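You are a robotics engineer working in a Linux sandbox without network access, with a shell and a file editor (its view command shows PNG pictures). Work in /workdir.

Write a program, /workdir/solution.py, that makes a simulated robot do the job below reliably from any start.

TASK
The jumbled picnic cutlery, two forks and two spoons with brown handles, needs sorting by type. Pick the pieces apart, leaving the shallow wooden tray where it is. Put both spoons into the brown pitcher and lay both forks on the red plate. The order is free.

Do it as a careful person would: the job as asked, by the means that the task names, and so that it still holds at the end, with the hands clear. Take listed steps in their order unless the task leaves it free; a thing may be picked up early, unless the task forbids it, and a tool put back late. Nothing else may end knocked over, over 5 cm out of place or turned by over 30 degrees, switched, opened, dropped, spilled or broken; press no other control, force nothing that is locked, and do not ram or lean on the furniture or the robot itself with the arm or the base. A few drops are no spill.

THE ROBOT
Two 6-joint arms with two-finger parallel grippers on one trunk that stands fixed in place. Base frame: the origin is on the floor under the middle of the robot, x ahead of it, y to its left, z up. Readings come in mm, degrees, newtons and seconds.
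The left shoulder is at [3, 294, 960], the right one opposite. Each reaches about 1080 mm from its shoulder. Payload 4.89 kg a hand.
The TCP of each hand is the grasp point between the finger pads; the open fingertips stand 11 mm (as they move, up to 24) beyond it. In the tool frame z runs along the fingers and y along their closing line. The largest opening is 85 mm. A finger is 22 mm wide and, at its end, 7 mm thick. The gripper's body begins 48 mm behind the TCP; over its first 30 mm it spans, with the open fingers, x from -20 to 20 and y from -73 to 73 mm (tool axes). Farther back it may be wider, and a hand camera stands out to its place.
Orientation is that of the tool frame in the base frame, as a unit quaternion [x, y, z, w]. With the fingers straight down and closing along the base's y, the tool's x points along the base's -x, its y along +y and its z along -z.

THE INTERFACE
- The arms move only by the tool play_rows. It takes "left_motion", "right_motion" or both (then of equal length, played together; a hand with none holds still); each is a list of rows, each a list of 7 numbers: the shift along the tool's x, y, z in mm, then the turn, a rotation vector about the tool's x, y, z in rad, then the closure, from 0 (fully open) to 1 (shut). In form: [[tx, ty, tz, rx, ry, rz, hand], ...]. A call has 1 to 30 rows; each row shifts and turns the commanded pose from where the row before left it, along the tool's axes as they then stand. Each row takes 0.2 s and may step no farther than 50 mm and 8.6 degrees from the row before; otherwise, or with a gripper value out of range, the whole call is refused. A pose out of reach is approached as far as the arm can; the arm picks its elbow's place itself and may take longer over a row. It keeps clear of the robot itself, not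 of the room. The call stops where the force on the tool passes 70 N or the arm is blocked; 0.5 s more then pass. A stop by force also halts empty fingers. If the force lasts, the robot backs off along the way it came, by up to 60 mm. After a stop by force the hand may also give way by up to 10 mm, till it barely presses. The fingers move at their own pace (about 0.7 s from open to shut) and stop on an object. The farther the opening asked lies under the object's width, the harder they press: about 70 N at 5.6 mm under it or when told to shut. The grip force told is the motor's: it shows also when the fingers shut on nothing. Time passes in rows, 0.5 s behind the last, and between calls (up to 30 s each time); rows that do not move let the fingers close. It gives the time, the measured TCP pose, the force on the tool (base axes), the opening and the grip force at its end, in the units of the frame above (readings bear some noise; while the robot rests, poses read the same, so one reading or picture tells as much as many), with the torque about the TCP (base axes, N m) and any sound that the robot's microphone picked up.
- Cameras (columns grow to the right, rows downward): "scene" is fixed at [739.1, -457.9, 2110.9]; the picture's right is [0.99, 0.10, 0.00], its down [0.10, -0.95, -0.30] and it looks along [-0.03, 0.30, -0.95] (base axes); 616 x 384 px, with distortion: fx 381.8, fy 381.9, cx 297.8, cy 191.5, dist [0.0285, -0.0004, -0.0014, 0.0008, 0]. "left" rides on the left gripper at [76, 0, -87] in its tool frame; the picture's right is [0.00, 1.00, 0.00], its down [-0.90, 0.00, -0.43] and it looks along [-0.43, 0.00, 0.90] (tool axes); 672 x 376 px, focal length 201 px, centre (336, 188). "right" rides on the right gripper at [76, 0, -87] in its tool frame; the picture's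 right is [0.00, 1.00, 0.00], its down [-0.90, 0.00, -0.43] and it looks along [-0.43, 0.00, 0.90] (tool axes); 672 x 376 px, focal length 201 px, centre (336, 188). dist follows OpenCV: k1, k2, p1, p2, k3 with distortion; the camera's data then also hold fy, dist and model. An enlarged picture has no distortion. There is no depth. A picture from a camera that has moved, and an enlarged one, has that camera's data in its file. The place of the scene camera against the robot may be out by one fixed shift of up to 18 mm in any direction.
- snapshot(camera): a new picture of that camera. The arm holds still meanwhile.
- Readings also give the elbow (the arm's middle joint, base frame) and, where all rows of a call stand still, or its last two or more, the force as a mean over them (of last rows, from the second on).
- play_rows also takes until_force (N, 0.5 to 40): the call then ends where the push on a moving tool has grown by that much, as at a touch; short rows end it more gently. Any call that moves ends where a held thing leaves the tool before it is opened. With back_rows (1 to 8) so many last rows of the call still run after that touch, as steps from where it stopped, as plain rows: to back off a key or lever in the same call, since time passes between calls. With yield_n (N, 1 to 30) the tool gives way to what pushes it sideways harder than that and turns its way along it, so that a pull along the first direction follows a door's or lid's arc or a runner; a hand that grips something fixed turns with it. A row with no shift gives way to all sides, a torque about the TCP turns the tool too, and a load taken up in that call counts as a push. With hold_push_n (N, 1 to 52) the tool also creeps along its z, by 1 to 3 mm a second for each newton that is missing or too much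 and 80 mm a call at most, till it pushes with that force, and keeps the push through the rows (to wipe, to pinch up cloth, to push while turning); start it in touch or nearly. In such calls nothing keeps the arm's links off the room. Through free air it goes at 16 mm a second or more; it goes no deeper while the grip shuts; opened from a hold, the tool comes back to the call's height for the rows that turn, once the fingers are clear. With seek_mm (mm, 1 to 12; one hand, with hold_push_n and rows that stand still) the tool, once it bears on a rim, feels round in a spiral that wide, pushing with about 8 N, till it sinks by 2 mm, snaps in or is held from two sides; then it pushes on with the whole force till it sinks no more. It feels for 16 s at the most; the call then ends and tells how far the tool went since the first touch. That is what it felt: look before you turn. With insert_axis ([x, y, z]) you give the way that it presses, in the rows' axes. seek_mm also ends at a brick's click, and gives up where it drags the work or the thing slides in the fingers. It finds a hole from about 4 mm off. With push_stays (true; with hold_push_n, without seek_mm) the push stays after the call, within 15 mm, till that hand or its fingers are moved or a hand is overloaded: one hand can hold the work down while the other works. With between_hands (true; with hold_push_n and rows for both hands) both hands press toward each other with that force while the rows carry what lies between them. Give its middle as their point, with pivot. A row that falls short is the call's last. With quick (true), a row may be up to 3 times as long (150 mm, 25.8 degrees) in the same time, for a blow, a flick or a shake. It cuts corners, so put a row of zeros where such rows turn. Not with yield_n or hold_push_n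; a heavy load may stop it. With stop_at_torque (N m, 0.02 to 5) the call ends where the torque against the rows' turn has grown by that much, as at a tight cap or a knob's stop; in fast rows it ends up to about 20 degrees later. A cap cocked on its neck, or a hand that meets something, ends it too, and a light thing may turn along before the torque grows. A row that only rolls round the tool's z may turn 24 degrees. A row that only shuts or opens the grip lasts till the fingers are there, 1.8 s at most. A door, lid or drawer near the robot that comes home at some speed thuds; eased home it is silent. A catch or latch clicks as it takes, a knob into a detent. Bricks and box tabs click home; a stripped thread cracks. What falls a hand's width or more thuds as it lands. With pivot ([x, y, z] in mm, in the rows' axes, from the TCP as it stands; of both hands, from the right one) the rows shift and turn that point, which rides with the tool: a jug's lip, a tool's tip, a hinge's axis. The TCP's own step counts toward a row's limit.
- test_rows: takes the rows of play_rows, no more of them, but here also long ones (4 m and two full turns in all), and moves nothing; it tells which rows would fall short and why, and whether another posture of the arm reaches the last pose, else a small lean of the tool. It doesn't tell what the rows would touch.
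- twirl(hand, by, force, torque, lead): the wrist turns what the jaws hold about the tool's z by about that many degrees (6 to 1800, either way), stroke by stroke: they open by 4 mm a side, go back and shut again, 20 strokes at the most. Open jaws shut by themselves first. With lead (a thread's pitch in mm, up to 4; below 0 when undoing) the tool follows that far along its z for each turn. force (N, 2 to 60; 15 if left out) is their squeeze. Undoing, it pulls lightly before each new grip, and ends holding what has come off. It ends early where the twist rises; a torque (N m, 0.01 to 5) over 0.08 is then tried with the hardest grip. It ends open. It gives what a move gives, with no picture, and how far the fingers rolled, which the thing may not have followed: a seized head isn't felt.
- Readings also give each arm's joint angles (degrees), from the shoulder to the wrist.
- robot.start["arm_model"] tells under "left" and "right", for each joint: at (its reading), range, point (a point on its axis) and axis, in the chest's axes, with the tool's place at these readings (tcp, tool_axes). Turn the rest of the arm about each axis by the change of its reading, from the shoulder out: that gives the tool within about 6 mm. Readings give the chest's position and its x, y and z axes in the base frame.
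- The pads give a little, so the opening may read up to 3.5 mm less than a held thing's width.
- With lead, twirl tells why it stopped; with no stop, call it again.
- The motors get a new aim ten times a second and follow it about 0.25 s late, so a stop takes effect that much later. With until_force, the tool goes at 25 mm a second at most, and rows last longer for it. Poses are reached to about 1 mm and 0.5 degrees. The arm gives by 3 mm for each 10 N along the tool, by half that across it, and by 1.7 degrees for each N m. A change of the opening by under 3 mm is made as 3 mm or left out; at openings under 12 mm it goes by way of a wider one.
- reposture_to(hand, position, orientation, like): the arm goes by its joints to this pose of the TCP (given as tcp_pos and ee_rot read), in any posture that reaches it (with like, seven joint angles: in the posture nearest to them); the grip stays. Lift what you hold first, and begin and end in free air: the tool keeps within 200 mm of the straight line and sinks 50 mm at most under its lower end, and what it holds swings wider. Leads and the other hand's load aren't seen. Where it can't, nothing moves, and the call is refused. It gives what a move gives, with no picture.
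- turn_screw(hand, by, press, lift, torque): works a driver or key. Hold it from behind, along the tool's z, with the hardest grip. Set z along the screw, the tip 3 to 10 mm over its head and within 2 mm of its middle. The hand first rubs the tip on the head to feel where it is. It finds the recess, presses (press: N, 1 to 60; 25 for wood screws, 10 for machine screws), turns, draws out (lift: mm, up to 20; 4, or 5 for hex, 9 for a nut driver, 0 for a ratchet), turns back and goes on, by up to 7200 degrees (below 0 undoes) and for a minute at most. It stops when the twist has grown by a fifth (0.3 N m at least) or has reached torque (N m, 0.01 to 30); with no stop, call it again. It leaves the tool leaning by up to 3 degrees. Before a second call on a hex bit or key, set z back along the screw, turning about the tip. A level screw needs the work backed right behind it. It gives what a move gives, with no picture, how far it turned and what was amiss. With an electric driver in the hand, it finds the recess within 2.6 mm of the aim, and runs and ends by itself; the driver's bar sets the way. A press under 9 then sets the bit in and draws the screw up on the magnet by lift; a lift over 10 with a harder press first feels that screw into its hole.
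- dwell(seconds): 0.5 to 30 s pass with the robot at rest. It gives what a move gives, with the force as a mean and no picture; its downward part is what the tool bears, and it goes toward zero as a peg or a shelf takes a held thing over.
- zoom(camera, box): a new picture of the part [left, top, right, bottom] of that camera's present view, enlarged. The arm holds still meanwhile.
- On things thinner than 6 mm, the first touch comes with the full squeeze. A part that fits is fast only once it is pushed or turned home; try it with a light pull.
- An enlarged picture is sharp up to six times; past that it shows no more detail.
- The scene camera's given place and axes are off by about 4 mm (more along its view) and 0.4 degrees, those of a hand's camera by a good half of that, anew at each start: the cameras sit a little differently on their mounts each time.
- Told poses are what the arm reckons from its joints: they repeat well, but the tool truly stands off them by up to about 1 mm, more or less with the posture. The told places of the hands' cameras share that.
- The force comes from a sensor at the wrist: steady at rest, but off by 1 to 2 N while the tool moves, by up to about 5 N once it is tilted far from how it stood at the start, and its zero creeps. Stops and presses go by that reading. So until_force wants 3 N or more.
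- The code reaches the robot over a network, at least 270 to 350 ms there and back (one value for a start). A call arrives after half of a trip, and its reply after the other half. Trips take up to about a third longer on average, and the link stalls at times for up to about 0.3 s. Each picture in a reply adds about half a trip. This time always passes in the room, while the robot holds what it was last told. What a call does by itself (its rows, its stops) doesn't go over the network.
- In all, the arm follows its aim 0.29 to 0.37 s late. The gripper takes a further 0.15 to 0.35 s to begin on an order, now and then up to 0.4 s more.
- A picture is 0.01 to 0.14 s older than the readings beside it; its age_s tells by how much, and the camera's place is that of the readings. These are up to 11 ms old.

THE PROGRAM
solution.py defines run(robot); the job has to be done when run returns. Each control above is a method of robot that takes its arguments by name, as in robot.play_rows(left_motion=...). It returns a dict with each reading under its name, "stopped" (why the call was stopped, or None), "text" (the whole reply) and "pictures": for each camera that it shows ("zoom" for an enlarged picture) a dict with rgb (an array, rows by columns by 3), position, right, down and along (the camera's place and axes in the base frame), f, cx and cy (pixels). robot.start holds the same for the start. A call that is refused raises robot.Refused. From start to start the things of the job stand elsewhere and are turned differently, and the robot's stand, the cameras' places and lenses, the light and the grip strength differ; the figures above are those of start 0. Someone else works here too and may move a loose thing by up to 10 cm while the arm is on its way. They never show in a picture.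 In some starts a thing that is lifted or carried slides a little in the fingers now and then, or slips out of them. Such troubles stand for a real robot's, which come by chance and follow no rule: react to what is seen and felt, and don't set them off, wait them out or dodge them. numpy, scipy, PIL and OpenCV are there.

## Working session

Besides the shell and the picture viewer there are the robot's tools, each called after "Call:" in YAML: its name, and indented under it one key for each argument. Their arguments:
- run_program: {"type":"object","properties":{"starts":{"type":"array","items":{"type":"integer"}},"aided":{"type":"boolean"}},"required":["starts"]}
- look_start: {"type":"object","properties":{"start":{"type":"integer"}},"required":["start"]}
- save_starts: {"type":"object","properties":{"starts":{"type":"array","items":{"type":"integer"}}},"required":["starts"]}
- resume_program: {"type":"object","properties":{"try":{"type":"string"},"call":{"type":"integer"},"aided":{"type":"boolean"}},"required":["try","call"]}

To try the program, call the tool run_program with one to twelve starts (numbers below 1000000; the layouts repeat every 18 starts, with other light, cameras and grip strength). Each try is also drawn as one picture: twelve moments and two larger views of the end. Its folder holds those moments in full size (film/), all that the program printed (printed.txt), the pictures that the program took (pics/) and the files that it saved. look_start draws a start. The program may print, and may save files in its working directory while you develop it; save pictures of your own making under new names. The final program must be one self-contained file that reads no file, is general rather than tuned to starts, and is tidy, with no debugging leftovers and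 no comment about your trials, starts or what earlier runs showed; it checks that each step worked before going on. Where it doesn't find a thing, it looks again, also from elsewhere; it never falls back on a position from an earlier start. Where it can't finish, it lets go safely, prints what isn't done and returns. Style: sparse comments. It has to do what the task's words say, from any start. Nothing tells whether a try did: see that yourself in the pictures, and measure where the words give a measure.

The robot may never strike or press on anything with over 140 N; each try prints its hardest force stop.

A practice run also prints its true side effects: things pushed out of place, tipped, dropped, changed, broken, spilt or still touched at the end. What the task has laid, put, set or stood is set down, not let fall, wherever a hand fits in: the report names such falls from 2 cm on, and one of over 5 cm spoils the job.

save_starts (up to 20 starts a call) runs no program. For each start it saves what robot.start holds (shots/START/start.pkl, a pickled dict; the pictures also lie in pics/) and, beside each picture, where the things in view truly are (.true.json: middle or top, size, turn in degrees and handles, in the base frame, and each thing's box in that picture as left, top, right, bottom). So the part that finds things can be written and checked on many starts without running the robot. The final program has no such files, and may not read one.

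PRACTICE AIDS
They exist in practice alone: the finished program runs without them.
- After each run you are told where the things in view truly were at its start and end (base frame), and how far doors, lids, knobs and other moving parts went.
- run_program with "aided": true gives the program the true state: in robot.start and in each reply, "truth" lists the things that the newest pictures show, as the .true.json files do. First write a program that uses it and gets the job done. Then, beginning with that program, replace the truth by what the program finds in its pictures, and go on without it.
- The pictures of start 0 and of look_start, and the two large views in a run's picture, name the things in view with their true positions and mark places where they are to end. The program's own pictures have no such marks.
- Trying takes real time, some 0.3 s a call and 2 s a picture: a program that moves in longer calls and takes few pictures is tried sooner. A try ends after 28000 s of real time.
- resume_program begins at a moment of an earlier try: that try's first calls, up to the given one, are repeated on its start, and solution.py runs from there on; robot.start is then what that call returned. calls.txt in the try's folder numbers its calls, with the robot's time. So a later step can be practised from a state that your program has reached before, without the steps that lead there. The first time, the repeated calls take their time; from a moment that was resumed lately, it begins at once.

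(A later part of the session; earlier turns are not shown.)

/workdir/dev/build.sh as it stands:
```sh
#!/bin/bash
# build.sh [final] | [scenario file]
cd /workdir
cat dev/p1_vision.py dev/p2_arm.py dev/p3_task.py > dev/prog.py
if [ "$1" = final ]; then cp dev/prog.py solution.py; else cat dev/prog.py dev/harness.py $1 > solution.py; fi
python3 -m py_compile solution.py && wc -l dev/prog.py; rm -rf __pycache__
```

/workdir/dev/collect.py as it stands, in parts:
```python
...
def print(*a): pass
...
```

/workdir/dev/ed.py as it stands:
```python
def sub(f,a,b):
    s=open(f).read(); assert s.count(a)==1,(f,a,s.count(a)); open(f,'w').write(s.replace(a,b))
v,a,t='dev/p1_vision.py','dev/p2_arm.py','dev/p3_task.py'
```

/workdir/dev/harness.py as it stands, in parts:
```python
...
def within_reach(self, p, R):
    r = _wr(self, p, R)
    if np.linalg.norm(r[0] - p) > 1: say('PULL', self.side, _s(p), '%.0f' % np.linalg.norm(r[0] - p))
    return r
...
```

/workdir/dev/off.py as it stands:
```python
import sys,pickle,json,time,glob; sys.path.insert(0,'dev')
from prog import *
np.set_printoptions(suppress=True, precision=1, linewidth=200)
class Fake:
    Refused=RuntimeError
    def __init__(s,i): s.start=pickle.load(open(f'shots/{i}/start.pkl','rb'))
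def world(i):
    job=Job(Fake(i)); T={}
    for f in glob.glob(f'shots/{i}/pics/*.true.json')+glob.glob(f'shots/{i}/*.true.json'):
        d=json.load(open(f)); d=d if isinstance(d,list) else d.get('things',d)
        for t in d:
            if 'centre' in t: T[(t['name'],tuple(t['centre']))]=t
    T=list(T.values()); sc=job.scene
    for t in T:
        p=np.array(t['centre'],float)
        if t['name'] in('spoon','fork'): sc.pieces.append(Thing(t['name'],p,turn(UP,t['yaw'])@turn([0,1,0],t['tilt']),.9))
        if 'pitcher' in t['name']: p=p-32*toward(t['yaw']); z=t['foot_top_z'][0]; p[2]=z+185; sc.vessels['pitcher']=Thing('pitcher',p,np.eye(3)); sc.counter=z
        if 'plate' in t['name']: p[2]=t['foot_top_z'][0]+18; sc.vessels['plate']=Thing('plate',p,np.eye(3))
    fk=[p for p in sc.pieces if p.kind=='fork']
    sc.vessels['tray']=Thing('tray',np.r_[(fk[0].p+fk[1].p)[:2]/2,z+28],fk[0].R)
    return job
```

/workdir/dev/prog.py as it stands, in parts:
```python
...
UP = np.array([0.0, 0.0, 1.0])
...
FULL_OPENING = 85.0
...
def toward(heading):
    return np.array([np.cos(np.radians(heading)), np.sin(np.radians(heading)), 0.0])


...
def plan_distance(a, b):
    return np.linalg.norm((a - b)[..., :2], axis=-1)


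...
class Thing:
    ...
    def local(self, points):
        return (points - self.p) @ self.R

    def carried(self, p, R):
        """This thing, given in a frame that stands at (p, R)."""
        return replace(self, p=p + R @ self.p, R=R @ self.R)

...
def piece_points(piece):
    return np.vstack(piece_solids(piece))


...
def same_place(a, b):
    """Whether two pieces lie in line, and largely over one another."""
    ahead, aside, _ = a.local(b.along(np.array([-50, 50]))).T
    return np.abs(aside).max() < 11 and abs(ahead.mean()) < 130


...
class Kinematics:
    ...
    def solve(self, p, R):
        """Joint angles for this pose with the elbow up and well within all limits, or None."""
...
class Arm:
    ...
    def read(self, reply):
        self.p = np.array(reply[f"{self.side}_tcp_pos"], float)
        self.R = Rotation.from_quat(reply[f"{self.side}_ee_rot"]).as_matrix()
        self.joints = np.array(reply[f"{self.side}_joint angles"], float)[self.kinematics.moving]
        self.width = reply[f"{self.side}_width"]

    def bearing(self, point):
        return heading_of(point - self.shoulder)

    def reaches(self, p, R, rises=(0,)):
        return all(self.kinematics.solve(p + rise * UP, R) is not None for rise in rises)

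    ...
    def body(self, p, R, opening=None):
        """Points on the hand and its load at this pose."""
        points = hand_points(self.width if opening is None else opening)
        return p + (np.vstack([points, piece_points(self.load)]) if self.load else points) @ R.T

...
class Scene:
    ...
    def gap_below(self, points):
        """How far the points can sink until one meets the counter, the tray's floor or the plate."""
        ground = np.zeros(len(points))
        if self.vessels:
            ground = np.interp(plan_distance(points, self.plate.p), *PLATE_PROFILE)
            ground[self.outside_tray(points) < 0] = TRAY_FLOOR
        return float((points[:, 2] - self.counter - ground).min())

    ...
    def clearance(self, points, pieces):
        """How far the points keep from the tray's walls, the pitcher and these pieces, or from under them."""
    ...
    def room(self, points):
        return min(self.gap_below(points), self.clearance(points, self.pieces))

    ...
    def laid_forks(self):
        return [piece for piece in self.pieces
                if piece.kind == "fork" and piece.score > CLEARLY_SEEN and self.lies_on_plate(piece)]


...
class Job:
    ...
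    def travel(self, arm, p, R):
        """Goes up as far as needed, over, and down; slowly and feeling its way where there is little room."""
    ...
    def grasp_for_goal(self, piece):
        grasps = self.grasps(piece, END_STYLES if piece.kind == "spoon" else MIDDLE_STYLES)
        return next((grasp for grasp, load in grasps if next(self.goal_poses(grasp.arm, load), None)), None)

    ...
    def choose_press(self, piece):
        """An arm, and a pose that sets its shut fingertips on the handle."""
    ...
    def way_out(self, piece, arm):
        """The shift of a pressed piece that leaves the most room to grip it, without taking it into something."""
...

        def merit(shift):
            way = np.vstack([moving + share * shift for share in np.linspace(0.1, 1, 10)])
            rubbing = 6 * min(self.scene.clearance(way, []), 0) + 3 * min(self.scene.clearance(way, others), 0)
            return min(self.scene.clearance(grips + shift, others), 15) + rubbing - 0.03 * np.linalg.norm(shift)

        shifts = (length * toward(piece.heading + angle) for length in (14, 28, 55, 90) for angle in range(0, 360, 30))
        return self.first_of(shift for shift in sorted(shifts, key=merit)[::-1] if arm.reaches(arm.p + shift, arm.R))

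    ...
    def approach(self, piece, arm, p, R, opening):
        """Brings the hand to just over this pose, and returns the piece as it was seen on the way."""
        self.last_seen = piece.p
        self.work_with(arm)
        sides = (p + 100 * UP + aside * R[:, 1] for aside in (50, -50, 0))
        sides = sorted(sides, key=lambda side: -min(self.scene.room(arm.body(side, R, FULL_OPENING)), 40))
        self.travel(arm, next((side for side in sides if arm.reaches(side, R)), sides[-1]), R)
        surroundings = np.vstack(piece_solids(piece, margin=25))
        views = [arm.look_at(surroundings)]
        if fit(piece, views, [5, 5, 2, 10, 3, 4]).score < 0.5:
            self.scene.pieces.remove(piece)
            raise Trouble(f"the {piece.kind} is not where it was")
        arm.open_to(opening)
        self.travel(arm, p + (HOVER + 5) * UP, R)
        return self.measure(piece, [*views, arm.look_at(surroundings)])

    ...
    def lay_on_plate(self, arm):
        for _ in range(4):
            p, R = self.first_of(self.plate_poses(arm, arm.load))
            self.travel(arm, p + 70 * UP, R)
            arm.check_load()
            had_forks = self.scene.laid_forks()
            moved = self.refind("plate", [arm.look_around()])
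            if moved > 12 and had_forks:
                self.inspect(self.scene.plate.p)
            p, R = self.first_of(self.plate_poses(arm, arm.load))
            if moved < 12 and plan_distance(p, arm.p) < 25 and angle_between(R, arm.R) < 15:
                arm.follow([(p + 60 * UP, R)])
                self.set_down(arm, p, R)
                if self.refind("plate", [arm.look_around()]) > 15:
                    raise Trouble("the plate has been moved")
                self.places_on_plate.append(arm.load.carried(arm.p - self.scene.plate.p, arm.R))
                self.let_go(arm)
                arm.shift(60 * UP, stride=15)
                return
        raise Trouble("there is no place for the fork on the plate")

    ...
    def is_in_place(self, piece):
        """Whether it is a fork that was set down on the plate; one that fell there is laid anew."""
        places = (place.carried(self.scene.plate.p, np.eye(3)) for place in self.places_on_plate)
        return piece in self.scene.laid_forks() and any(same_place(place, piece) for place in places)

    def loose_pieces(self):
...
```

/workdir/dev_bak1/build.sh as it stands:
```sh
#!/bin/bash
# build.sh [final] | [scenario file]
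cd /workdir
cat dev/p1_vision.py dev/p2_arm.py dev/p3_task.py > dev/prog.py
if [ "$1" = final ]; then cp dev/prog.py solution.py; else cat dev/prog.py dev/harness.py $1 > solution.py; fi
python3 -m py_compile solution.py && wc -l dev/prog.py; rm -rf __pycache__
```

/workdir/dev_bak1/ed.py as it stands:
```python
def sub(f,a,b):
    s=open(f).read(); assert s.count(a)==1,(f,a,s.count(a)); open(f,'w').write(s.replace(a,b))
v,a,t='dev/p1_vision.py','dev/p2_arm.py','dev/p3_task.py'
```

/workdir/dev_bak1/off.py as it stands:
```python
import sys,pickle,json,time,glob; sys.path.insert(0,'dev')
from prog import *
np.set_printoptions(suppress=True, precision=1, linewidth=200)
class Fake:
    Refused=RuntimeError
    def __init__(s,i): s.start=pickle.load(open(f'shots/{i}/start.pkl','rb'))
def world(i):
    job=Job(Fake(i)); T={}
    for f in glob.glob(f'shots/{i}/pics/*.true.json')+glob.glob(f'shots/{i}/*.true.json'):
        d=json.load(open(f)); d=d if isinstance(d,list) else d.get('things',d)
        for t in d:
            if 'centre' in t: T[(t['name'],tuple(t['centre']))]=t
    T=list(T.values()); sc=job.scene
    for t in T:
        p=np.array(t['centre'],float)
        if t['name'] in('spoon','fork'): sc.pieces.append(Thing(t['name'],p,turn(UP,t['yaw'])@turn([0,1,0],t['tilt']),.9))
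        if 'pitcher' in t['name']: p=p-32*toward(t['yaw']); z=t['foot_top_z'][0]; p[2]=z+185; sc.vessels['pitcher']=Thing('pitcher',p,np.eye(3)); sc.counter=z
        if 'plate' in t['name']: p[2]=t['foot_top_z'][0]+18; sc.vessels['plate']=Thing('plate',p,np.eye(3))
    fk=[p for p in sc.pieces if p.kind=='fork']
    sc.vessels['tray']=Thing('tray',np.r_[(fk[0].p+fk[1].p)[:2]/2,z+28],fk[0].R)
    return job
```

```bash
cd /workdir && python3 - <<'E'
exec(open('dev/ed.py').read())
sub(t,'''        def merit(shift):
            way = np.vstack([moving + share * shift for share in np.linspace(0.1, 1, 10)])
            rubbing = 6 * min(self.scene.clearance(way, []), 0) + 3 * min(self.scene.clearance(way, others), 0)
            return min(self.scene.clearance(grips + shift, others), 15) + rubbing - 0.03 * np.linalg.norm(shift)

        shifts = (length * toward(piece.heading + angle) for length in (14, 28, 55, 90) for angle in range(0, 360, 30))
''','''        def overlap(points):
            with_vessels = min(self.scene.clearance(points, []), self.scene.gap_below(points) + 3, 0)
            return -2 * with_vessels - min(self.scene.clearance(points, others), 0)

        def merit(shift):
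            length = np.linalg.norm(shift)
            rubbing = sum(overlap(moving + shift * gone / length) for gone in np.arange(length, 1, -7))
            return min(self.scene.clearance(grips + shift, others), 15) - 0.7 * rubbing - 0.03 * length

        shifts = (length * toward(piece.heading + angle) for length in (14, 28, 56, 91) for angle in range(0, 360, 30))
''')
sub(t,'''        sides = (p + 100 * UP + aside * R[:, 1] for aside in (50, -50, 0))
        sides = sorted(sides, key=lambda side: -min(self.scene.room(arm.body(side, R, FULL_OPENING)), 40))
        self.travel(arm, next((side for side in sides if arm.reaches(side, R)), sides[-1]), R)
''','''        sides = (arm.within_reach(p + 100 * UP + aside * R[:, 1], R) for aside in (50, -50, 0))
        self.travel(arm, *max(sides, key=lambda side: min(self.scene.room(arm.body(*side, FULL_OPENING)), 40)))
''')
sub(t,'''        places = (place.carried(self.scene.plate.p, np.eye(3)) for place in self.places_on_plate)
        return piece in self.scene.laid_forks() and any(same_place(place, piece) for place in places)
''','''        forks = self.scene.laid_forks()
        places = [place.carried(self.scene.plate.p, np.eye(3)) for place in self.places_on_plate]
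        return piece in forks and (len(places) >= len(forks) or any(same_place(place, piece) for place in places))
''')
E
dev/build.sh; cat > dev/t50.py <<'E'
exec(open('dev/off.py').read())
# hemmed-in pieces: which way is it dragged?
rng=np.random.default_rng(int(sys.argv[1]))
for n in range(24):
    i=int(rng.integers(18)); job=world(i); sc=job.scene
    forks=[p for p in sc.pieces if p.kind=='fork']; pc=forks[n%2]; other=forks[1-n%2]; sc.pieces=forks
    side=np.sign(sc.tray.local(pc.p)[1]); mode=['wall','corner','beside','outside'][n//2%4]
    loc=dict(wall=[rng.uniform(-20,20),side*rng.uniform(75,79)],corner=[rng.choice([-38,38]),side*78],beside=[rng.uniform(-30,30),sc.tray.local(other.p)[1]+side*rng.uniform(20,25)],outside=[rng.uniform(-30,50),-113])[mode]
    pc.p[:2]=(sc.tray.p+sc.tray.R@[*loc,0])[:2]; pc.p[2]-=sc.gap_below(piece_points(pc)); out=[i,mode,np.round(loc)]
    for k in range(3):
        g=job.grasp_for_goal(pc)
        if g: out.append('ok r%.1f'%g.room); break
        try:
            arm,p,R=job.choose_press(pc); arm.p,arm.R,arm.width=p,R,0; t0=time.time(); d=job.way_out(pc,arm); pc.p+=d; out.append('drag%s %.1fs plate %.0f'%((d@sc.tray.R)[:2].round(),time.time()-t0,plan_distance(piece_points(pc),sc.plate.p).min()))
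        except Trouble as e: out.append('nodrag'); break
    print(*out)
E
timeout 500 python3 dev/t50.py 1
```

```text
1372 dev/prog.py
8 wall [18. 76.] drag[ -0. -28.] 0.1s plate 315 ok r15.9
4 wall [ -4. -77.] drag[ 0. 28.] 0.1s plate 241 ok r14.3
14 corner [-38.  78.] drag[ 28. -48.] 0.1s plate 309 ok r31.3
16 corner [-38. -78.] drag[-0. 56.] 0.1s plate 250 ok r23.6
13 beside [-13. -14.] drag[-0. 28.] 0.1s plate 288 ok r16.0
7 beside [17. 12.] ok r1.7
7 outside [  38. -113.] drag[-14. -24.] 0.1s plate 133 ok r9.6
3 outside [  30. -113.] drag[ 28. -48.] 0.1s plate 130 ok r23.7
0 wall [13. 78.] drag[ -0. -56.] 0.1s plate 305 ok r23.5
6 wall [-17. -78.] drag[ 0. 56.] 0.1s plate 258 ok r24.3
11 corner [-38.  78.] drag[ 28. -48.] 0.1s plate 296 ok r30.8
8 corner [-38. -78.] drag[-0. 56.] 0.1s plate 245 ok r24.1
6 beside [-29. -12.] ok r1.3
17 beside [-15.  11.] drag[ 14. -24.] 0.1s plate 254 ok r15.3
15 outside [  -5. -113.] drag[ -0. -28.] 0.1s plate 131 ok r12.8
0 outside [   4. -113.] drag[-14.  -0.] 0.1s plate 170 drag[-14.  -0.] 0.1s plate 170 drag[-91.  -0.] 0.1s plate 193
10 wall [ 5. 77.] drag[ -0. -28.] 0.1s plate 322 ok r15.0
15 wall [  5. -78.] drag[-28.  48.] 0.1s plate 243 ok r31.2
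13 corner [38. 78.] drag[  0. -56.] 0.1s plate 297 ok r25.4
3 corner [ 38. -78.] drag[-28.  48.] 0.1s plate 261 ok r31.3
3 beside [ -8. -13.] drag[-0. 28.] 0.1s plate 305 ok r17.4
2 beside [-11.  13.] drag[  0. -28.] 0.1s plate 233 ok r16.7
2 outside [  43. -113.] drag[14.  0.] 0.1s plate 129 drag[-14.   0.] 0.1s plate 128 drag[14.  0.] 0.1s plate 129
17 outside [ -19. -113.] drag[-79. -45.] 0.1s plate 131 ok r25.4
```

```bash
cd /workdir && dev/build.sh final && awk 'length>120' solution.py; python3 - <<'E'
import ast,collections,re
src=open('solution.py').read(); tree=ast.parse(src)
uses=collections.Counter()
for n in ast.walk(tree):
    if isinstance(n,ast.Name) and isinstance(n.ctx,ast.Load): uses[n.id]+=1
    if isinstance(n,ast.Attribute) and isinstance(n.ctx,ast.Load): uses[n.attr]+=1
for n in ast.walk(tree):
    names=[]
    if isinstance(n,(ast.FunctionDef,ast.ClassDef)): names=[n.name]
    if isinstance(n,ast.Name) and isinstance(n.ctx,ast.Store): names=[n.id]
    if isinstance(n,ast.Attribute) and isinstance(n.ctx,ast.Store): names=[n.attr]
    if isinstance(n,ast.alias): names=[n.asname or n.name]
    for x in names:
        if not uses[x] and x not in('_','__init__','run'): print('unused',x,n.lineno)
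for f in ast.walk(tree):
    if isinstance(f,ast.FunctionDef):
        loads={n.id for n in ast.walk(f) if isinstance(n,ast.Name) and isinstance(n.ctx,ast.Load)}
        st={n.id for n in ast.walk(f) if isinstance(n,ast.Name) and isinstance(n.ctx,ast.Store)}|{x.arg for x in f.args.args}
        if st-loads-{'_','self'}: print(f.name,st-loads)
E
grep -nE 'open\(|pickle|truth|start[0-9]|trial' solution.py; cp solution.py dev/prog_018.py
```

```text
1372 dev/prog.py
```

Call:
run_program:
  starts: [42,43,45,46,48,51,53,49,36,37,38,39]

```text
start 42: the program ran to its end; ended at 345 s after 143 calls; force stops 0; side effects: none; picture: runs/018_start42/film.png
truly, at the start (base frame, mm): spoon middle [758.0, -39.0, 920.0], turned 24.0 degrees; brown pitcher middle [943.0, 125.0, 987.0], turned -41.0 degrees; spoon middle [758.0, -108.0, 920.0], turned 24.0 degrees; fork middle [758.0, -38.0, 909.0], turned -1.0 degrees; enamel plate middle [729.0, -361.0, 905.0], turned 155.0 degrees; fork middle [757.0, -108.0, 909.0], turned -1.0 degrees
truly, at the end (base frame, mm): spoon middle [960.0, 115.0, 992.0], turned 170.0 degrees; brown pitcher middle [943.0, 125.0, 987.0], turned -41.0 degrees; spoon middle [923.0, 150.0, 974.0], turned -161.0 degrees; fork middle [738.0, -340.0, 915.0], turned -21.0 degrees; enamel plate middle [729.0, -361.0, 905.0], turned 155.0 degrees; fork middle [724.0, -378.0, 915.0], turned -20.0 degrees; front left burner knob middle [584.0, -538.0, 907.0], turned to 0.0 degrees (shut 0.0, open 160.0); back left burner knob middle [583.0, -618.0, 907.0], turned to 0.0 degrees (shut 0.0, open 160.0)
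truly, parts that move: pan cabinet drawer slides from 0 (shut) to 395 (open) mm: 0 at the start, 0 to 0 on the way, 0 at the end; front left burner knob turns from 0 (shut) to 160 (open) degrees: 0 at the start, 0 to 0 on the way, 0 at the end; back left burner knob turns from 0 (shut) to 160 (open) degrees: 0 at the start, 0 to 0 on the way, 0 at the end; linen cabinet top drawer slides from 0 (shut) to 395 (open) mm: 0 at the start, 0 to 0 on the way, 0 at the end
Both spoons are in the pitcher and both forks lie on the plate.

start 43: the program ran to its end; ended at 344 s after 140 calls; force stops 0; side effects: none; picture: runs/018_start43/film.png
truly, at the start (base frame, mm): spoon middle [823.0, 51.0, 917.0], turned 27.0 degrees; brown pitcher middle [998.0, 226.0, 984.0], turned -37.0 degrees; spoon middle [827.0, -19.0, 917.0], turned 28.0 degrees; fork middle [823.0, 51.0, 906.0], turned 3.0 degrees; enamel plate middle [798.0, -265.0, 902.0], turned 83.0 degrees; fork middle [827.0, -19.0, 906.0], turned 3.0 degrees
truly, at the end (base frame, mm): spoon middle [975.0, 236.0, 970.0], turned 44.0 degrees; brown pitcher middle [998.0, 226.0, 984.0], turned -37.0 degrees; spoon middle [1007.0, 219.0, 987.0], turned 178.0 degrees; fork middle [801.0, -242.0, 912.0], turned -12.0 degrees; enamel plate middle [797.0, -266.0, 902.0], turned 83.0 degrees; fork middle [793.0, -286.0, 912.0], turned -13.0 degrees
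truly, parts that move: pan cabinet drawer slides from 0 (shut) to 395 (open) mm: 45.8 at the start, 45.8 to 45.8 on the way, 45.8 at the end; linen cabinet top drawer slides from 0 (shut) to 395 (open) mm: 75.3 at the start, 75.3 to 75.3 on the way, 75.3 at the end; front left burner knob turns from 0 (shut) to 160 (open) degrees: 0 at the start, 0 to 0 on the way, 0 at the end; back left burner knob turns from 0 (shut) to 160 (open) degrees: 0 at the start, 0 to 0 on the way, 0 at the end
Both spoons are in the pitcher and both forks lie on the plate.

start 45: the program ran to its end; ended at 324 s after 140 calls; force stops 0; side effects: none; picture: runs/018_start45/film.png
truly, at the start (base frame, mm): spoon middle [740.0, 42.0, 907.0], turned 30.0 degrees; brown pitcher middle [906.0, 225.0, 974.0], turned -35.0 degrees; spoon middle [747.0, -27.0, 907.0], turned 30.0 degrees; fork middle [740.0, 43.0, 896.0], turned 5.0 degrees; enamel plate middle [760.0, -279.0, 892.0], turned -11.0 degrees; fork middle [746.0, -27.0, 896.0], turned 5.0 degrees
truly, at the end (base frame, mm): spoon middle [894.0, 266.0, 968.0], turned 166.0 degrees; brown pitcher middle [906.0, 225.0, 974.0], turned -35.0 degrees; spoon middle [885.0, 239.0, 959.0], turned -180.0 degrees; fork middle [764.0, -258.0, 902.0], turned -14.0 degrees; enamel plate middle [759.0, -279.0, 892.0], turned -11.0 degrees; fork middle [755.0, -299.0, 902.0], turned -14.0 degrees; front left burner knob middle [620.0, -474.0, 894.0], turned to 0.0 degrees (shut 0.0, open 160.0)
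truly, parts that move: front left burner knob turns from 0 (shut) to 160 (open) degrees: 0 at the start, 0 to 0 on the way, 0 at the end; back left burner knob turns from 0 (shut) to 160 (open) degrees: 0 at the start, 0 to 0 on the way, 0 at the end; pan cabinet drawer slides from 0 (shut) to 395 (open) mm: 0 at the start, 0 to 0 on the way, 0 at the end; linen cabinet top drawer slides from 0 (shut) to 395 (open) mm: 0 at the start, 0 to 0 on the way, 0 at the end
Both spoons are in the pitcher and both forks lie on the plate.

start 46: the program ran to its end; ended at 329 s after 140 calls; force stops 0; side effects: none; picture: runs/018_start46/film.png
truly, at the start (base frame, mm): spoon middle [731.0, 35.0, 910.0], turned 29.0 degrees; brown pitcher middle [899.0, 217.0, 977.0], turned -35.0 degrees; spoon middle [738.0, -33.0, 910.0], turned 30.0 degrees; fork middle [731.0, 36.0, 899.0], turned 5.0 degrees; enamel plate middle [904.0, -266.0, 895.0], turned -169.0 degrees; fork middle [737.0, -33.0, 899.0], turned 5.0 degrees
truly, at the end (base frame, mm): spoon middle [887.0, 226.0, 969.0], turned -153.0 degrees; brown pitcher middle [899.0, 217.0, 977.0], turned -35.0 degrees; spoon middle [875.0, 239.0, 963.0], turned -146.0 degrees; fork middle [897.0, -287.0, 905.0], turned -14.0 degrees; enamel plate middle [903.0, -266.0, 895.0], turned -169.0 degrees; fork middle [909.0, -245.0, 905.0], turned -14.0 degrees; front left burner knob middle [608.0, -479.0, 897.0], turned to 0.0 degrees (shut 0.0, open 160.0); back left burner knob middle [615.0, -559.0, 897.0], turned to 0.0 degrees (shut 0.0, open 160.0)
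truly, parts that move: front left burner knob turns from 0 (shut) to 160 (open) degrees: 0 at the start, 0 to 0 on the way, 0 at the end; back left burner knob turns from 0 (shut) to 160 (open) degrees: 0 at the start, 0 to 0 on the way, 0 at the end; pan cabinet drawer slides from 0 (shut) to 395 (open) mm: 0 at the start, 0 to 0 on the way, 0 at the end
Both spoons are in the pitcher and both forks lie on the plate.

start 48: the program ran to its end; ended at 394 s after 161 calls; force stops 0; side effects: none; picture: runs/018_start48/film.png
truly, at the start (base frame, mm): spoon middle [795.0, 35.0, 913.0], turned 23.0 degrees; brown pitcher middle [980.0, 198.0, 980.0], turned -41.0 degrees; spoon middle [793.0, -34.0, 913.0], turned 24.0 degrees; fork middle [794.0, 36.0, 902.0], turned -1.0 degrees; enamel plate middle [772.0, -296.0, 898.0], turned 99.0 degrees; fork middle [793.0, -34.0, 902.0], turned -1.0 degrees
truly, at the end (base frame, mm): spoon middle [962.0, 211.0, 967.0], turned -173.0 degrees; brown pitcher middle [980.0, 198.0, 980.0], turned -41.0 degrees; spoon middle [952.0, 226.0, 971.0], turned -147.0 degrees; fork middle [778.0, -274.0, 908.0], turned -16.0 degrees; enamel plate middle [772.0, -296.0, 898.0], turned 99.0 degrees; fork middle [767.0, -316.0, 908.0], turned -16.0 degrees; front left burner knob middle [618.0, -464.0, 900.0], turned to 0.0 degrees (shut 0.0, open 160.0); back left burner knob middle [617.0, -544.0, 900.0], turned to 0.0 degrees (shut 0.0, open 160.0)
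truly, parts that move: front left burner knob turns from 0 (shut) to 160 (open) degrees: 0 at the start, 0 to 0 on the way, 0 at the end; back left burner knob turns from 0 (shut) to 160 (open) degrees: 0 at the start, 0 to 0 on the way, 0 at the end; pan cabinet drawer slides from 0 (shut) to 395 (open) mm: 0 at the start, 0 to 0 on the way, 0 at the end; linen cabinet top drawer slides from 0 (shut) to 395 (open) mm: 55.5 at the start, 55.5 to 55.5 on the way, 55.5 at the end
Setback: the spoon left the fingers.
Both spoons are in the pitcher and both forks lie on the plate.

start 51: the program ran to its end; ended at 314 s after 139 calls; force stops 0; side effects: none; picture: runs/018_start51/film.png
truly, at the start (base frame, mm): spoon middle [811.0, 75.0, 908.0], turned 19.0 degrees; brown pitcher middle [1007.0, 225.0, 975.0], turned -45.0 degrees; spoon middle [805.0, 6.0, 908.0], turned 20.0 degrees; fork middle [811.0, 76.0, 897.0], turned -5.0 degrees; enamel plate middle [739.0, -235.0, 892.0], turned -161.0 degrees; fork middle [804.0, 6.0, 897.0], turned -5.0 degrees
truly, at the end (base frame, mm): spoon middle [998.0, 235.0, 966.0], turned -154.0 degrees; brown pitcher middle [1007.0, 225.0, 975.0], turned -45.0 degrees; spoon middle [987.0, 251.0, 961.0], turned -156.0 degrees; fork middle [742.0, -213.0, 903.0], turned -10.0 degrees; enamel plate middle [739.0, -235.0, 892.0], turned -161.0 degrees; fork middle [738.0, -255.0, 903.0], turned -11.0 degrees; back left burner knob middle [593.0, -490.0, 895.0], turned to 0.0 degrees (shut 0.0, open 160.0); front left burner knob middle [600.0, -411.0, 895.0], turned to 0.0 degrees (shut 0.0, open 160.0)
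truly, parts that move: back left burner knob turns from 0 (shut) to 160 (open) degrees: 0 at the start, 0 to 0 on the way, 0 at the end; front left burner knob turns from 0 (shut) to 160 (open) degrees: 0 at the start, 0 to 0 on the way, 0 at the end; pan cabinet drawer slides from 0 (shut) to 395 (open) mm: 30.5 at the start, 30.5 to 30.5 on the way, 30.5 at the end; linen cabinet top drawer slides from 0 (shut) to 395 (open) mm: 48.2 at the start, 48.2 to 48.2 on the way, 48.2 at the end
Both spoons are in the pitcher and both forks lie on the plate.

start 53: the program ran to its end; ended at 1048 s after 482 calls; force stops 0; side effects: none; picture: runs/018_start53/film.png
truly, at the start (base frame, mm): spoon middle [900.0, 55.0, 915.0], turned 31.0 degrees; brown pitcher middle [1064.0, 240.0, 982.0], turned -34.0 degrees; spoon middle [908.0, -14.0, 915.0], turned 31.0 degrees; fork middle [900.0, 55.0, 904.0], turned 6.0 degrees; enamel plate middle [1002.0, -250.0, 900.0], turned 95.0 degrees; fork middle [908.0, -14.0, 904.0], turned 6.0 degrees
truly, at the end (base frame, mm): spoon middle [1046.0, 244.0, 972.0], turned -170.0 degrees; brown pitcher middle [1064.0, 240.0, 982.0], turned -34.0 degrees; spoon middle [1040.0, 263.0, 969.0], turned -170.0 degrees; fork middle [997.0, -271.0, 910.0], turned -15.0 degrees; enamel plate middle [1002.0, -250.0, 900.0], turned 95.0 degrees; fork middle [908.0, -14.0, 904.0], turned 6.0 degrees
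truly, parts that move: pan cabinet drawer slides from 0 (shut) to 395 (open) mm: 78.9 at the start, 78.9 to 78.9 on the way, 78.9 at the end; front left burner knob turns from 0 (shut) to 160 (open) degrees: 0 at the start, 0 to 0 on the way, 0 at the end; linen cabinet top drawer slides from 0 (shut) to 395 (open) mm: 0 at the start, 0 to 0 on the way, 0 at the end; back left burner knob turns from 0 (shut) to 160 (open) degrees: 0 at the start, 0 to 0 on the way, 0 at the end
Setback: a place is out of the right arm's reach.
Setback: a place is out of the right arm's reach.
Setback: a place is out of the right arm's reach.
Setback: a place is out of the right arm's reach.
Setback: a place is out of the right arm's reach.
Setback: a place is out of the right arm's reach.
Setback: a place is out of the right arm's reach.
Setback: a place is out of the right arm's reach.
Setback: a place is out of the right arm's reach.
Setback: a place is out of the right arm's reach.
Setback: a place is out of the right arm's reach.
Setback: a place is out of the right arm's reach.
Setback: a place is out of the right arm's reach.
Setback: a place is out of the right arm's reach.
Setback: a place is out of the right arm's reach.
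Setback: a place is out of the right arm's reach.
Setback: a place is out of the right arm's reach.
Setback: a place is out of the right arm's reach.
Setback: a place is out of the right arm's reach.
Setback: a place is out of the right arm's reach.
Setback: a place is out of the right arm's reach.
Setback: a place is out of the right arm's reach.
Setback: a place is out of the right arm's reach.
Setback: a place is out of the right arm's reach.
Setback: a place is out of the right arm's reach.
Setback: a place is out of the right arm's reach.
Setback: a place is out of the right arm's reach.
Setback: a place is out of the right arm's reach.
Setback: a place is out of the right arm's reach.
Setback: a place is out of the right arm's reach.
Setback: a place is out of the right arm's reach.
Setback: a place is out of the right arm's reach.
Setback: a place is out of the right arm's reach.
Setback: a place is out of the right arm's reach.
Setback: a place is out of the right arm's reach.
Setback: a place is out of the right arm's reach.
Setback: a place is out of the right arm's reach.
Setback: a place is out of the right arm's reach.
Setback: a place is out of the right arm's reach.
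Not done: 1 of the two forks not seen on the plate.

start 49: the program ran to its end; ended at 323 s after 140 calls; force stops 0; side effects: none; picture: runs/018_start49/film.png
truly, at the start (base frame, mm): spoon middle [849.0, 65.0, 925.0], turned 27.0 degrees; brown pitcher middle [1023.0, 240.0, 992.0], turned -37.0 degrees; spoon middle [853.0, -5.0, 925.0], turned 28.0 degrees; fork middle [849.0, 65.0, 914.0], turned 3.0 degrees; enamel plate middle [921.0, -252.0, 910.0], turned 90.0 degrees; fork middle [852.0, -5.0, 914.0], turned 3.0 degrees
truly, at the end (base frame, mm): spoon middle [1005.0, 248.0, 980.0], turned -166.0 degrees; brown pitcher middle [1023.0, 240.0, 992.0], turned -37.0 degrees; spoon middle [995.0, 264.0, 982.0], turned -145.0 degrees; fork middle [926.0, -229.0, 920.0], turned -14.0 degrees; enamel plate middle [920.0, -252.0, 910.0], turned 90.0 degrees; fork middle [916.0, -273.0, 920.0], turned -14.0 degrees
truly, parts that move: pan cabinet drawer slides from 0 (shut) to 395 (open) mm: 64.3 at the start, 64.3 to 64.3 on the way, 64.3 at the end; front left burner knob turns from 0 (shut) to 160 (open) degrees: 0 at the start, 0 to 0 on the way, 0 at the end; linen cabinet top drawer slides from 0 (shut) to 395 (open) mm: 0 at the start, 0 to 0 on the way, 0 at the end; back left burner knob turns from 0 (shut) to 160 (open) degrees: 0 at the start, 0 to 0 on the way, 0 at the end
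Both spoons are in the pitcher and both forks lie on the plate.

start 36: the program ran to its end; ended at 350 s after 143 calls; force stops 0; side effects: none; picture: runs/018_start36/film.png
truly, at the start (base frame, mm): spoon middle [823.0, -66.0, 918.0], turned 21.0 degrees; brown pitcher middle [1015.0, 90.0, 985.0], turned -43.0 degrees; spoon middle [820.0, -136.0, 918.0], turned 22.0 degrees; fork middle [824.0, -66.0, 908.0], turned -3.0 degrees; enamel plate middle [878.0, -399.0, 903.0], turned -166.0 degrees; fork middle [820.0, -136.0, 908.0], turned -3.0 degrees
truly, at the end (base frame, mm): spoon middle [991.0, 107.0, 969.0], turned 47.0 degrees; brown pitcher middle [1015.0, 90.0, 985.0], turned -43.0 degrees; spoon middle [1022.0, 83.0, 988.0], turned 169.0 degrees; fork middle [872.0, -417.0, 913.0], turned -23.0 degrees; enamel plate middle [878.0, -399.0, 903.0], turned -166.0 degrees; fork middle [887.0, -377.0, 914.0], turned -23.0 degrees; front left burner knob middle [630.0, -559.0, 905.0], turned to 0.0 degrees (shut 0.0, open 160.0)
truly, parts that move: pan cabinet drawer slides from 0 (shut) to 395 (open) mm: 0 at the start, 0 to 0 on the way, 0 at the end; linen cabinet top drawer slides from 0 (shut) to 395 (open) mm: 61 at the start, 61 to 61 on the way, 61 at the end; front left burner knob turns from 0 (shut) to 160 (open) degrees: 0 at the start, 0 to 0 on the way, 0 at the end; back left burner knob turns from 0 (shut) to 160 (open) degrees: 0 at the start, 0 to 0 on the way, 0 at the end
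Both spoons are in the pitcher and both forks lie on the plate.

start 37: the program ran to its end; ended at 307 s after 139 calls; force stops 0; side effects: none; picture: runs/018_start37/film.png
truly, at the start (base frame, mm): spoon middle [825.0, 109.0, 925.0], turned 23.0 degrees; brown pitcher middle [1011.0, 272.0, 992.0], turned -41.0 degrees; spoon middle [824.0, 39.0, 925.0], turned 24.0 degrees; fork middle [825.0, 110.0, 915.0], turned -1.0 degrees; enamel plate middle [879.0, -201.0, 910.0], turned -179.0 degrees; fork middle [823.0, 40.0, 915.0], turned -1.0 degrees
truly, at the end (base frame, mm): spoon middle [1000.0, 282.0, 984.0], turned -153.0 degrees; brown pitcher middle [1011.0, 272.0, 992.0], turned -41.0 degrees; spoon middle [988.0, 296.0, 979.0], turned -152.0 degrees; fork middle [874.0, -221.0, 921.0], turned -10.0 degrees; enamel plate middle [879.0, -200.0, 910.0], turned -179.0 degrees; fork middle [882.0, -176.0, 921.0], turned -10.0 degrees; back left burner knob middle [646.0, -470.0, 912.0], turned to 0.0 degrees (shut 0.0, open 160.0); front left burner knob middle [648.0, -390.0, 912.0], turned to 0.0 degrees (shut 0.0, open 160.0)
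truly, parts that move: back left burner knob turns from 0 (shut) to 160 (open) degrees: 0 at the start, 0 to 0 on the way, 0 at the end; front left burner knob turns from 0 (shut) to 160 (open) degrees: 0 at the start, 0 to 0 on the way, 0 at the end; pan cabinet drawer slides from 0 (shut) to 395 (open) mm: 0 at the start, 0 to 0 on the way, 0 at the end; linen cabinet top drawer slides from 0 (shut) to 395 (open) mm: 47.7 at the start, 47.7 to 47.7 on the way, 47.7 at the end
Both spoons are in the pitcher and both forks lie on the plate.

start 38: the program ran to its end; ended at 381 s after 158 calls; force stops 0; side effects: none; picture: runs/018_start38/film.png
truly, at the start (base frame, mm): spoon middle [746.0, 14.0, 915.0], turned 27.0 degrees; brown pitcher middle [922.0, 188.0, 982.0], turned -38.0 degrees; spoon middle [749.0, -55.0, 915.0], turned 27.0 degrees; fork middle [746.0, 15.0, 904.0], turned 2.0 degrees; enamel plate middle [894.0, -268.0, 900.0], turned -176.0 degrees; fork middle [748.0, -55.0, 904.0], turned 2.0 degrees
truly, at the end (base frame, mm): spoon middle [903.0, 199.0, 969.0], turned -164.0 degrees; brown pitcher middle [922.0, 188.0, 982.0], turned -38.0 degrees; spoon middle [892.0, 213.0, 973.0], turned -143.0 degrees; fork middle [900.0, -246.0, 910.0], turned -14.0 degrees; enamel plate middle [894.0, -268.0, 900.0], turned -176.0 degrees; fork middle [889.0, -287.0, 910.0], turned -14.0 degrees; front left burner knob middle [599.0, -494.0, 902.0], turned to 0.0 degrees (shut 0.0, open 160.0); back left burner knob middle [602.0, -574.0, 902.0], turned to 0.0 degrees (shut 0.0, open 160.0)
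truly, parts that move: pan cabinet drawer slides from 0 (shut) to 395 (open) mm: 0 at the start, 0 to 0 on the way, 0 at the end; front left burner knob turns from 0 (shut) to 160 (open) degrees: 0 at the start, 0 to 0 on the way, 0 at the end; linen cabinet top drawer slides from 0 (shut) to 395 (open) mm: 0 at the start, 0 to 0 on the way, 0 at the end; back left burner knob turns from 0 (shut) to 160 (open) degrees: 0 at the start, 0 to 0 on the way, 0 at the end
Setback: the fork left the fingers.
Both spoons are in the pitcher and both forks lie on the plate.

start 39: the program ran to its end; ended at 330 s after 140 calls; force stops 0; side effects: none; picture: runs/018_start39/film.png
truly, at the start (base frame, mm): spoon middle [750.0, 65.0, 918.0], turned 28.0 degrees; brown pitcher middle [923.0, 241.0, 985.0], turned -37.0 degrees; spoon middle [754.0, -5.0, 918.0], turned 28.0 degrees; fork middle [750.0, 65.0, 907.0], turned 3.0 degrees; enamel plate middle [850.0, -267.0, 903.0], turned 90.0 degrees; fork middle [754.0, -5.0, 907.0], turned 3.0 degrees
truly, at the end (base frame, mm): spoon middle [894.0, 257.0, 971.0], turned -32.0 degrees; brown pitcher middle [923.0, 241.0, 985.0], turned -37.0 degrees; spoon middle [900.0, 264.0, 970.0], turned -147.0 degrees; fork middle [845.0, -287.0, 913.0], turned -13.0 degrees; enamel plate middle [850.0, -266.0, 903.0], turned 91.0 degrees; fork middle [856.0, -246.0, 913.0], turned -13.0 degrees; front left burner knob middle [611.0, -446.0, 905.0], turned to 0.0 degrees (shut 0.0, open 160.0); back left burner knob middle [616.0, -526.0, 905.0], turned to 0.0 degrees (shut 0.0, open 160.0)
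truly, parts that move: front left burner knob turns from 0 (shut) to 160 (open) degrees: 0 at the start, 0 to 0 on the way, 0 at the end; back left burner knob turns from 0 (shut) to 160 (open) degrees: 0 at the start, 0 to 0 on the way, 0 at the end; pan cabinet drawer slides from 0 (shut) to 395 (open) mm: 0 at the start, 0 to 0 on the way, 0 at the end; linen cabinet top drawer slides from 0 (shut) to 395 (open) mm: 0 at the start, 0 to 0 on the way, 0 at the end
Both spoons are in the pitcher and both forks lie on the plate.
```

View /workdir/runs/018_start53/film.png

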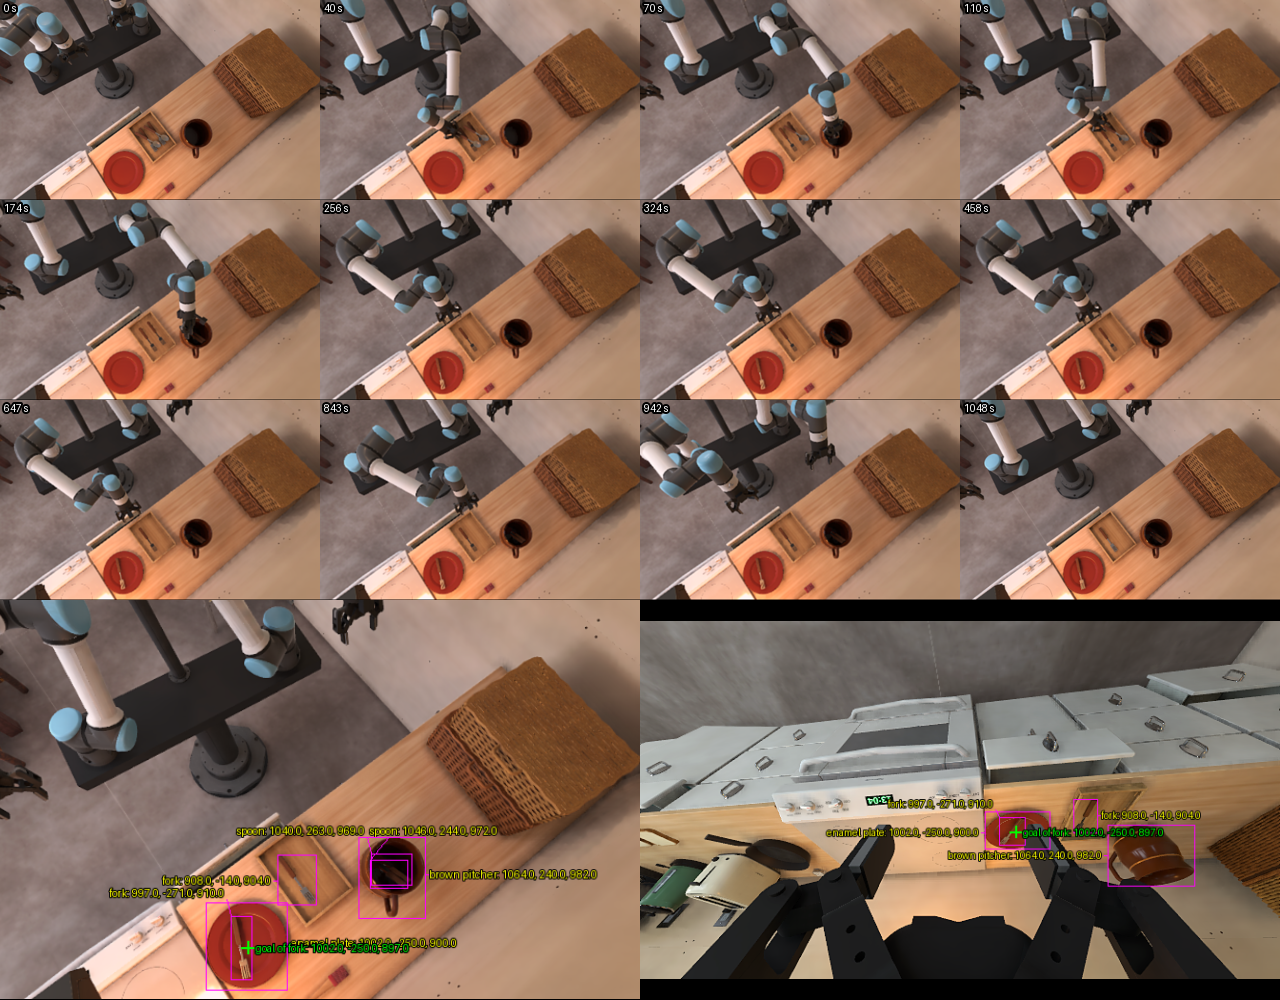

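```bash
cd /workdir && sed -n '100,140p' runs/018_start53/calls.txt | cut -c1-160; cat > dev/t51.py <<'E'
exec(open('dev/off.py').read())
job=world(17); sc=job.scene; sc.pieces=[p for p in sc.pieces if p.kind=='fork' and p.p[1]<0]; pc=sc.pieces[0]
g=job.grasp_for_goal(pc); print(g.arm.side,g.style,g.p)
for aside in (50,-50,0):
    q=g.p+100*UP+aside*g.R[:,1]
    print(aside,[g.arm.kinematics.solve(q-k*toward(g.arm.bearing(q)),g.R) for k in (0,15,60,135)])
print(g.arm.kinematics.limits)
E
python3 dev/t51.py
```

```text
100 242.2 s play_rows
101 245.3 s play_rows
102 245.6 s zoom
103 247.6 s play_rows
104 247.9 s zoom
105 253.3 s play_rows
106 253.6 s zoom
107 255.7 s play_rows
108 256.3 s zoom
109 260.4 s play_rows
110 262.3 s play_rows
111 262.6 s zoom
112 264.7 s play_rows
113 265.1 s zoom
114 269.2 s play_rows
115 271.2 s play_rows
116 271.5 s zoom
117 273.6 s play_rows
118 273.9 s zoom
119 278.0 s play_rows
120 279.9 s play_rows
121 280.2 s zoom
122 282.3 s play_rows
123 282.7 s zoom
124 287.1 s play_rows
125 289.0 s play_rows
126 289.4 s zoom
127 291.5 s play_rows
128 291.9 s zoom
129 296.1 s play_rows
130 298.1 s play_rows
131 298.5 s zoom
132 300.6 s play_rows
133 300.9 s zoom
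134 305.2 s play_rows
135 307.2 s play_rows
136 307.5 s zoom
137 309.7 s play_rows
138 310.1 s zoom
139 314.5 s play_rows
140 316.5 s play_rows
right Style(lean=25, side=0, along=[-28, -18, -40, -54, -68, -80]) [880.1 -16.9 925.6]
50 [None, None, None, None]
-50 [array([  22.6,   54.2,   36.4,  114.7,   96.9, -164.9]), array([  22.5,   51. ,   42.4,  117.5,   96.9, -165. ]), array([  22.1,   43. ,   56.8,  124. ,   96.7, -165.3]), array([  21.4,   32.1,   75.2,  131.5,   96.4, -166. ])]
0 [array([  19.2,   50. ,   44.4,  118.8,   95.6, -168. ]), array([  19.1,   47.1,   49.6,  121.1,   95.5, -168.1]), array([  18.7,   39.9,   62.3,  126.7,   95.3, -168.5]), array([  17.8,   29.4,   79.6,  133.5,   95. , -169.2])]
[[-170.  170.]
 [ -95.  112.]
 [   2.  164.]
 [ -66.  273.]
 [-170.  170.]
 [-175.  175.]]
```

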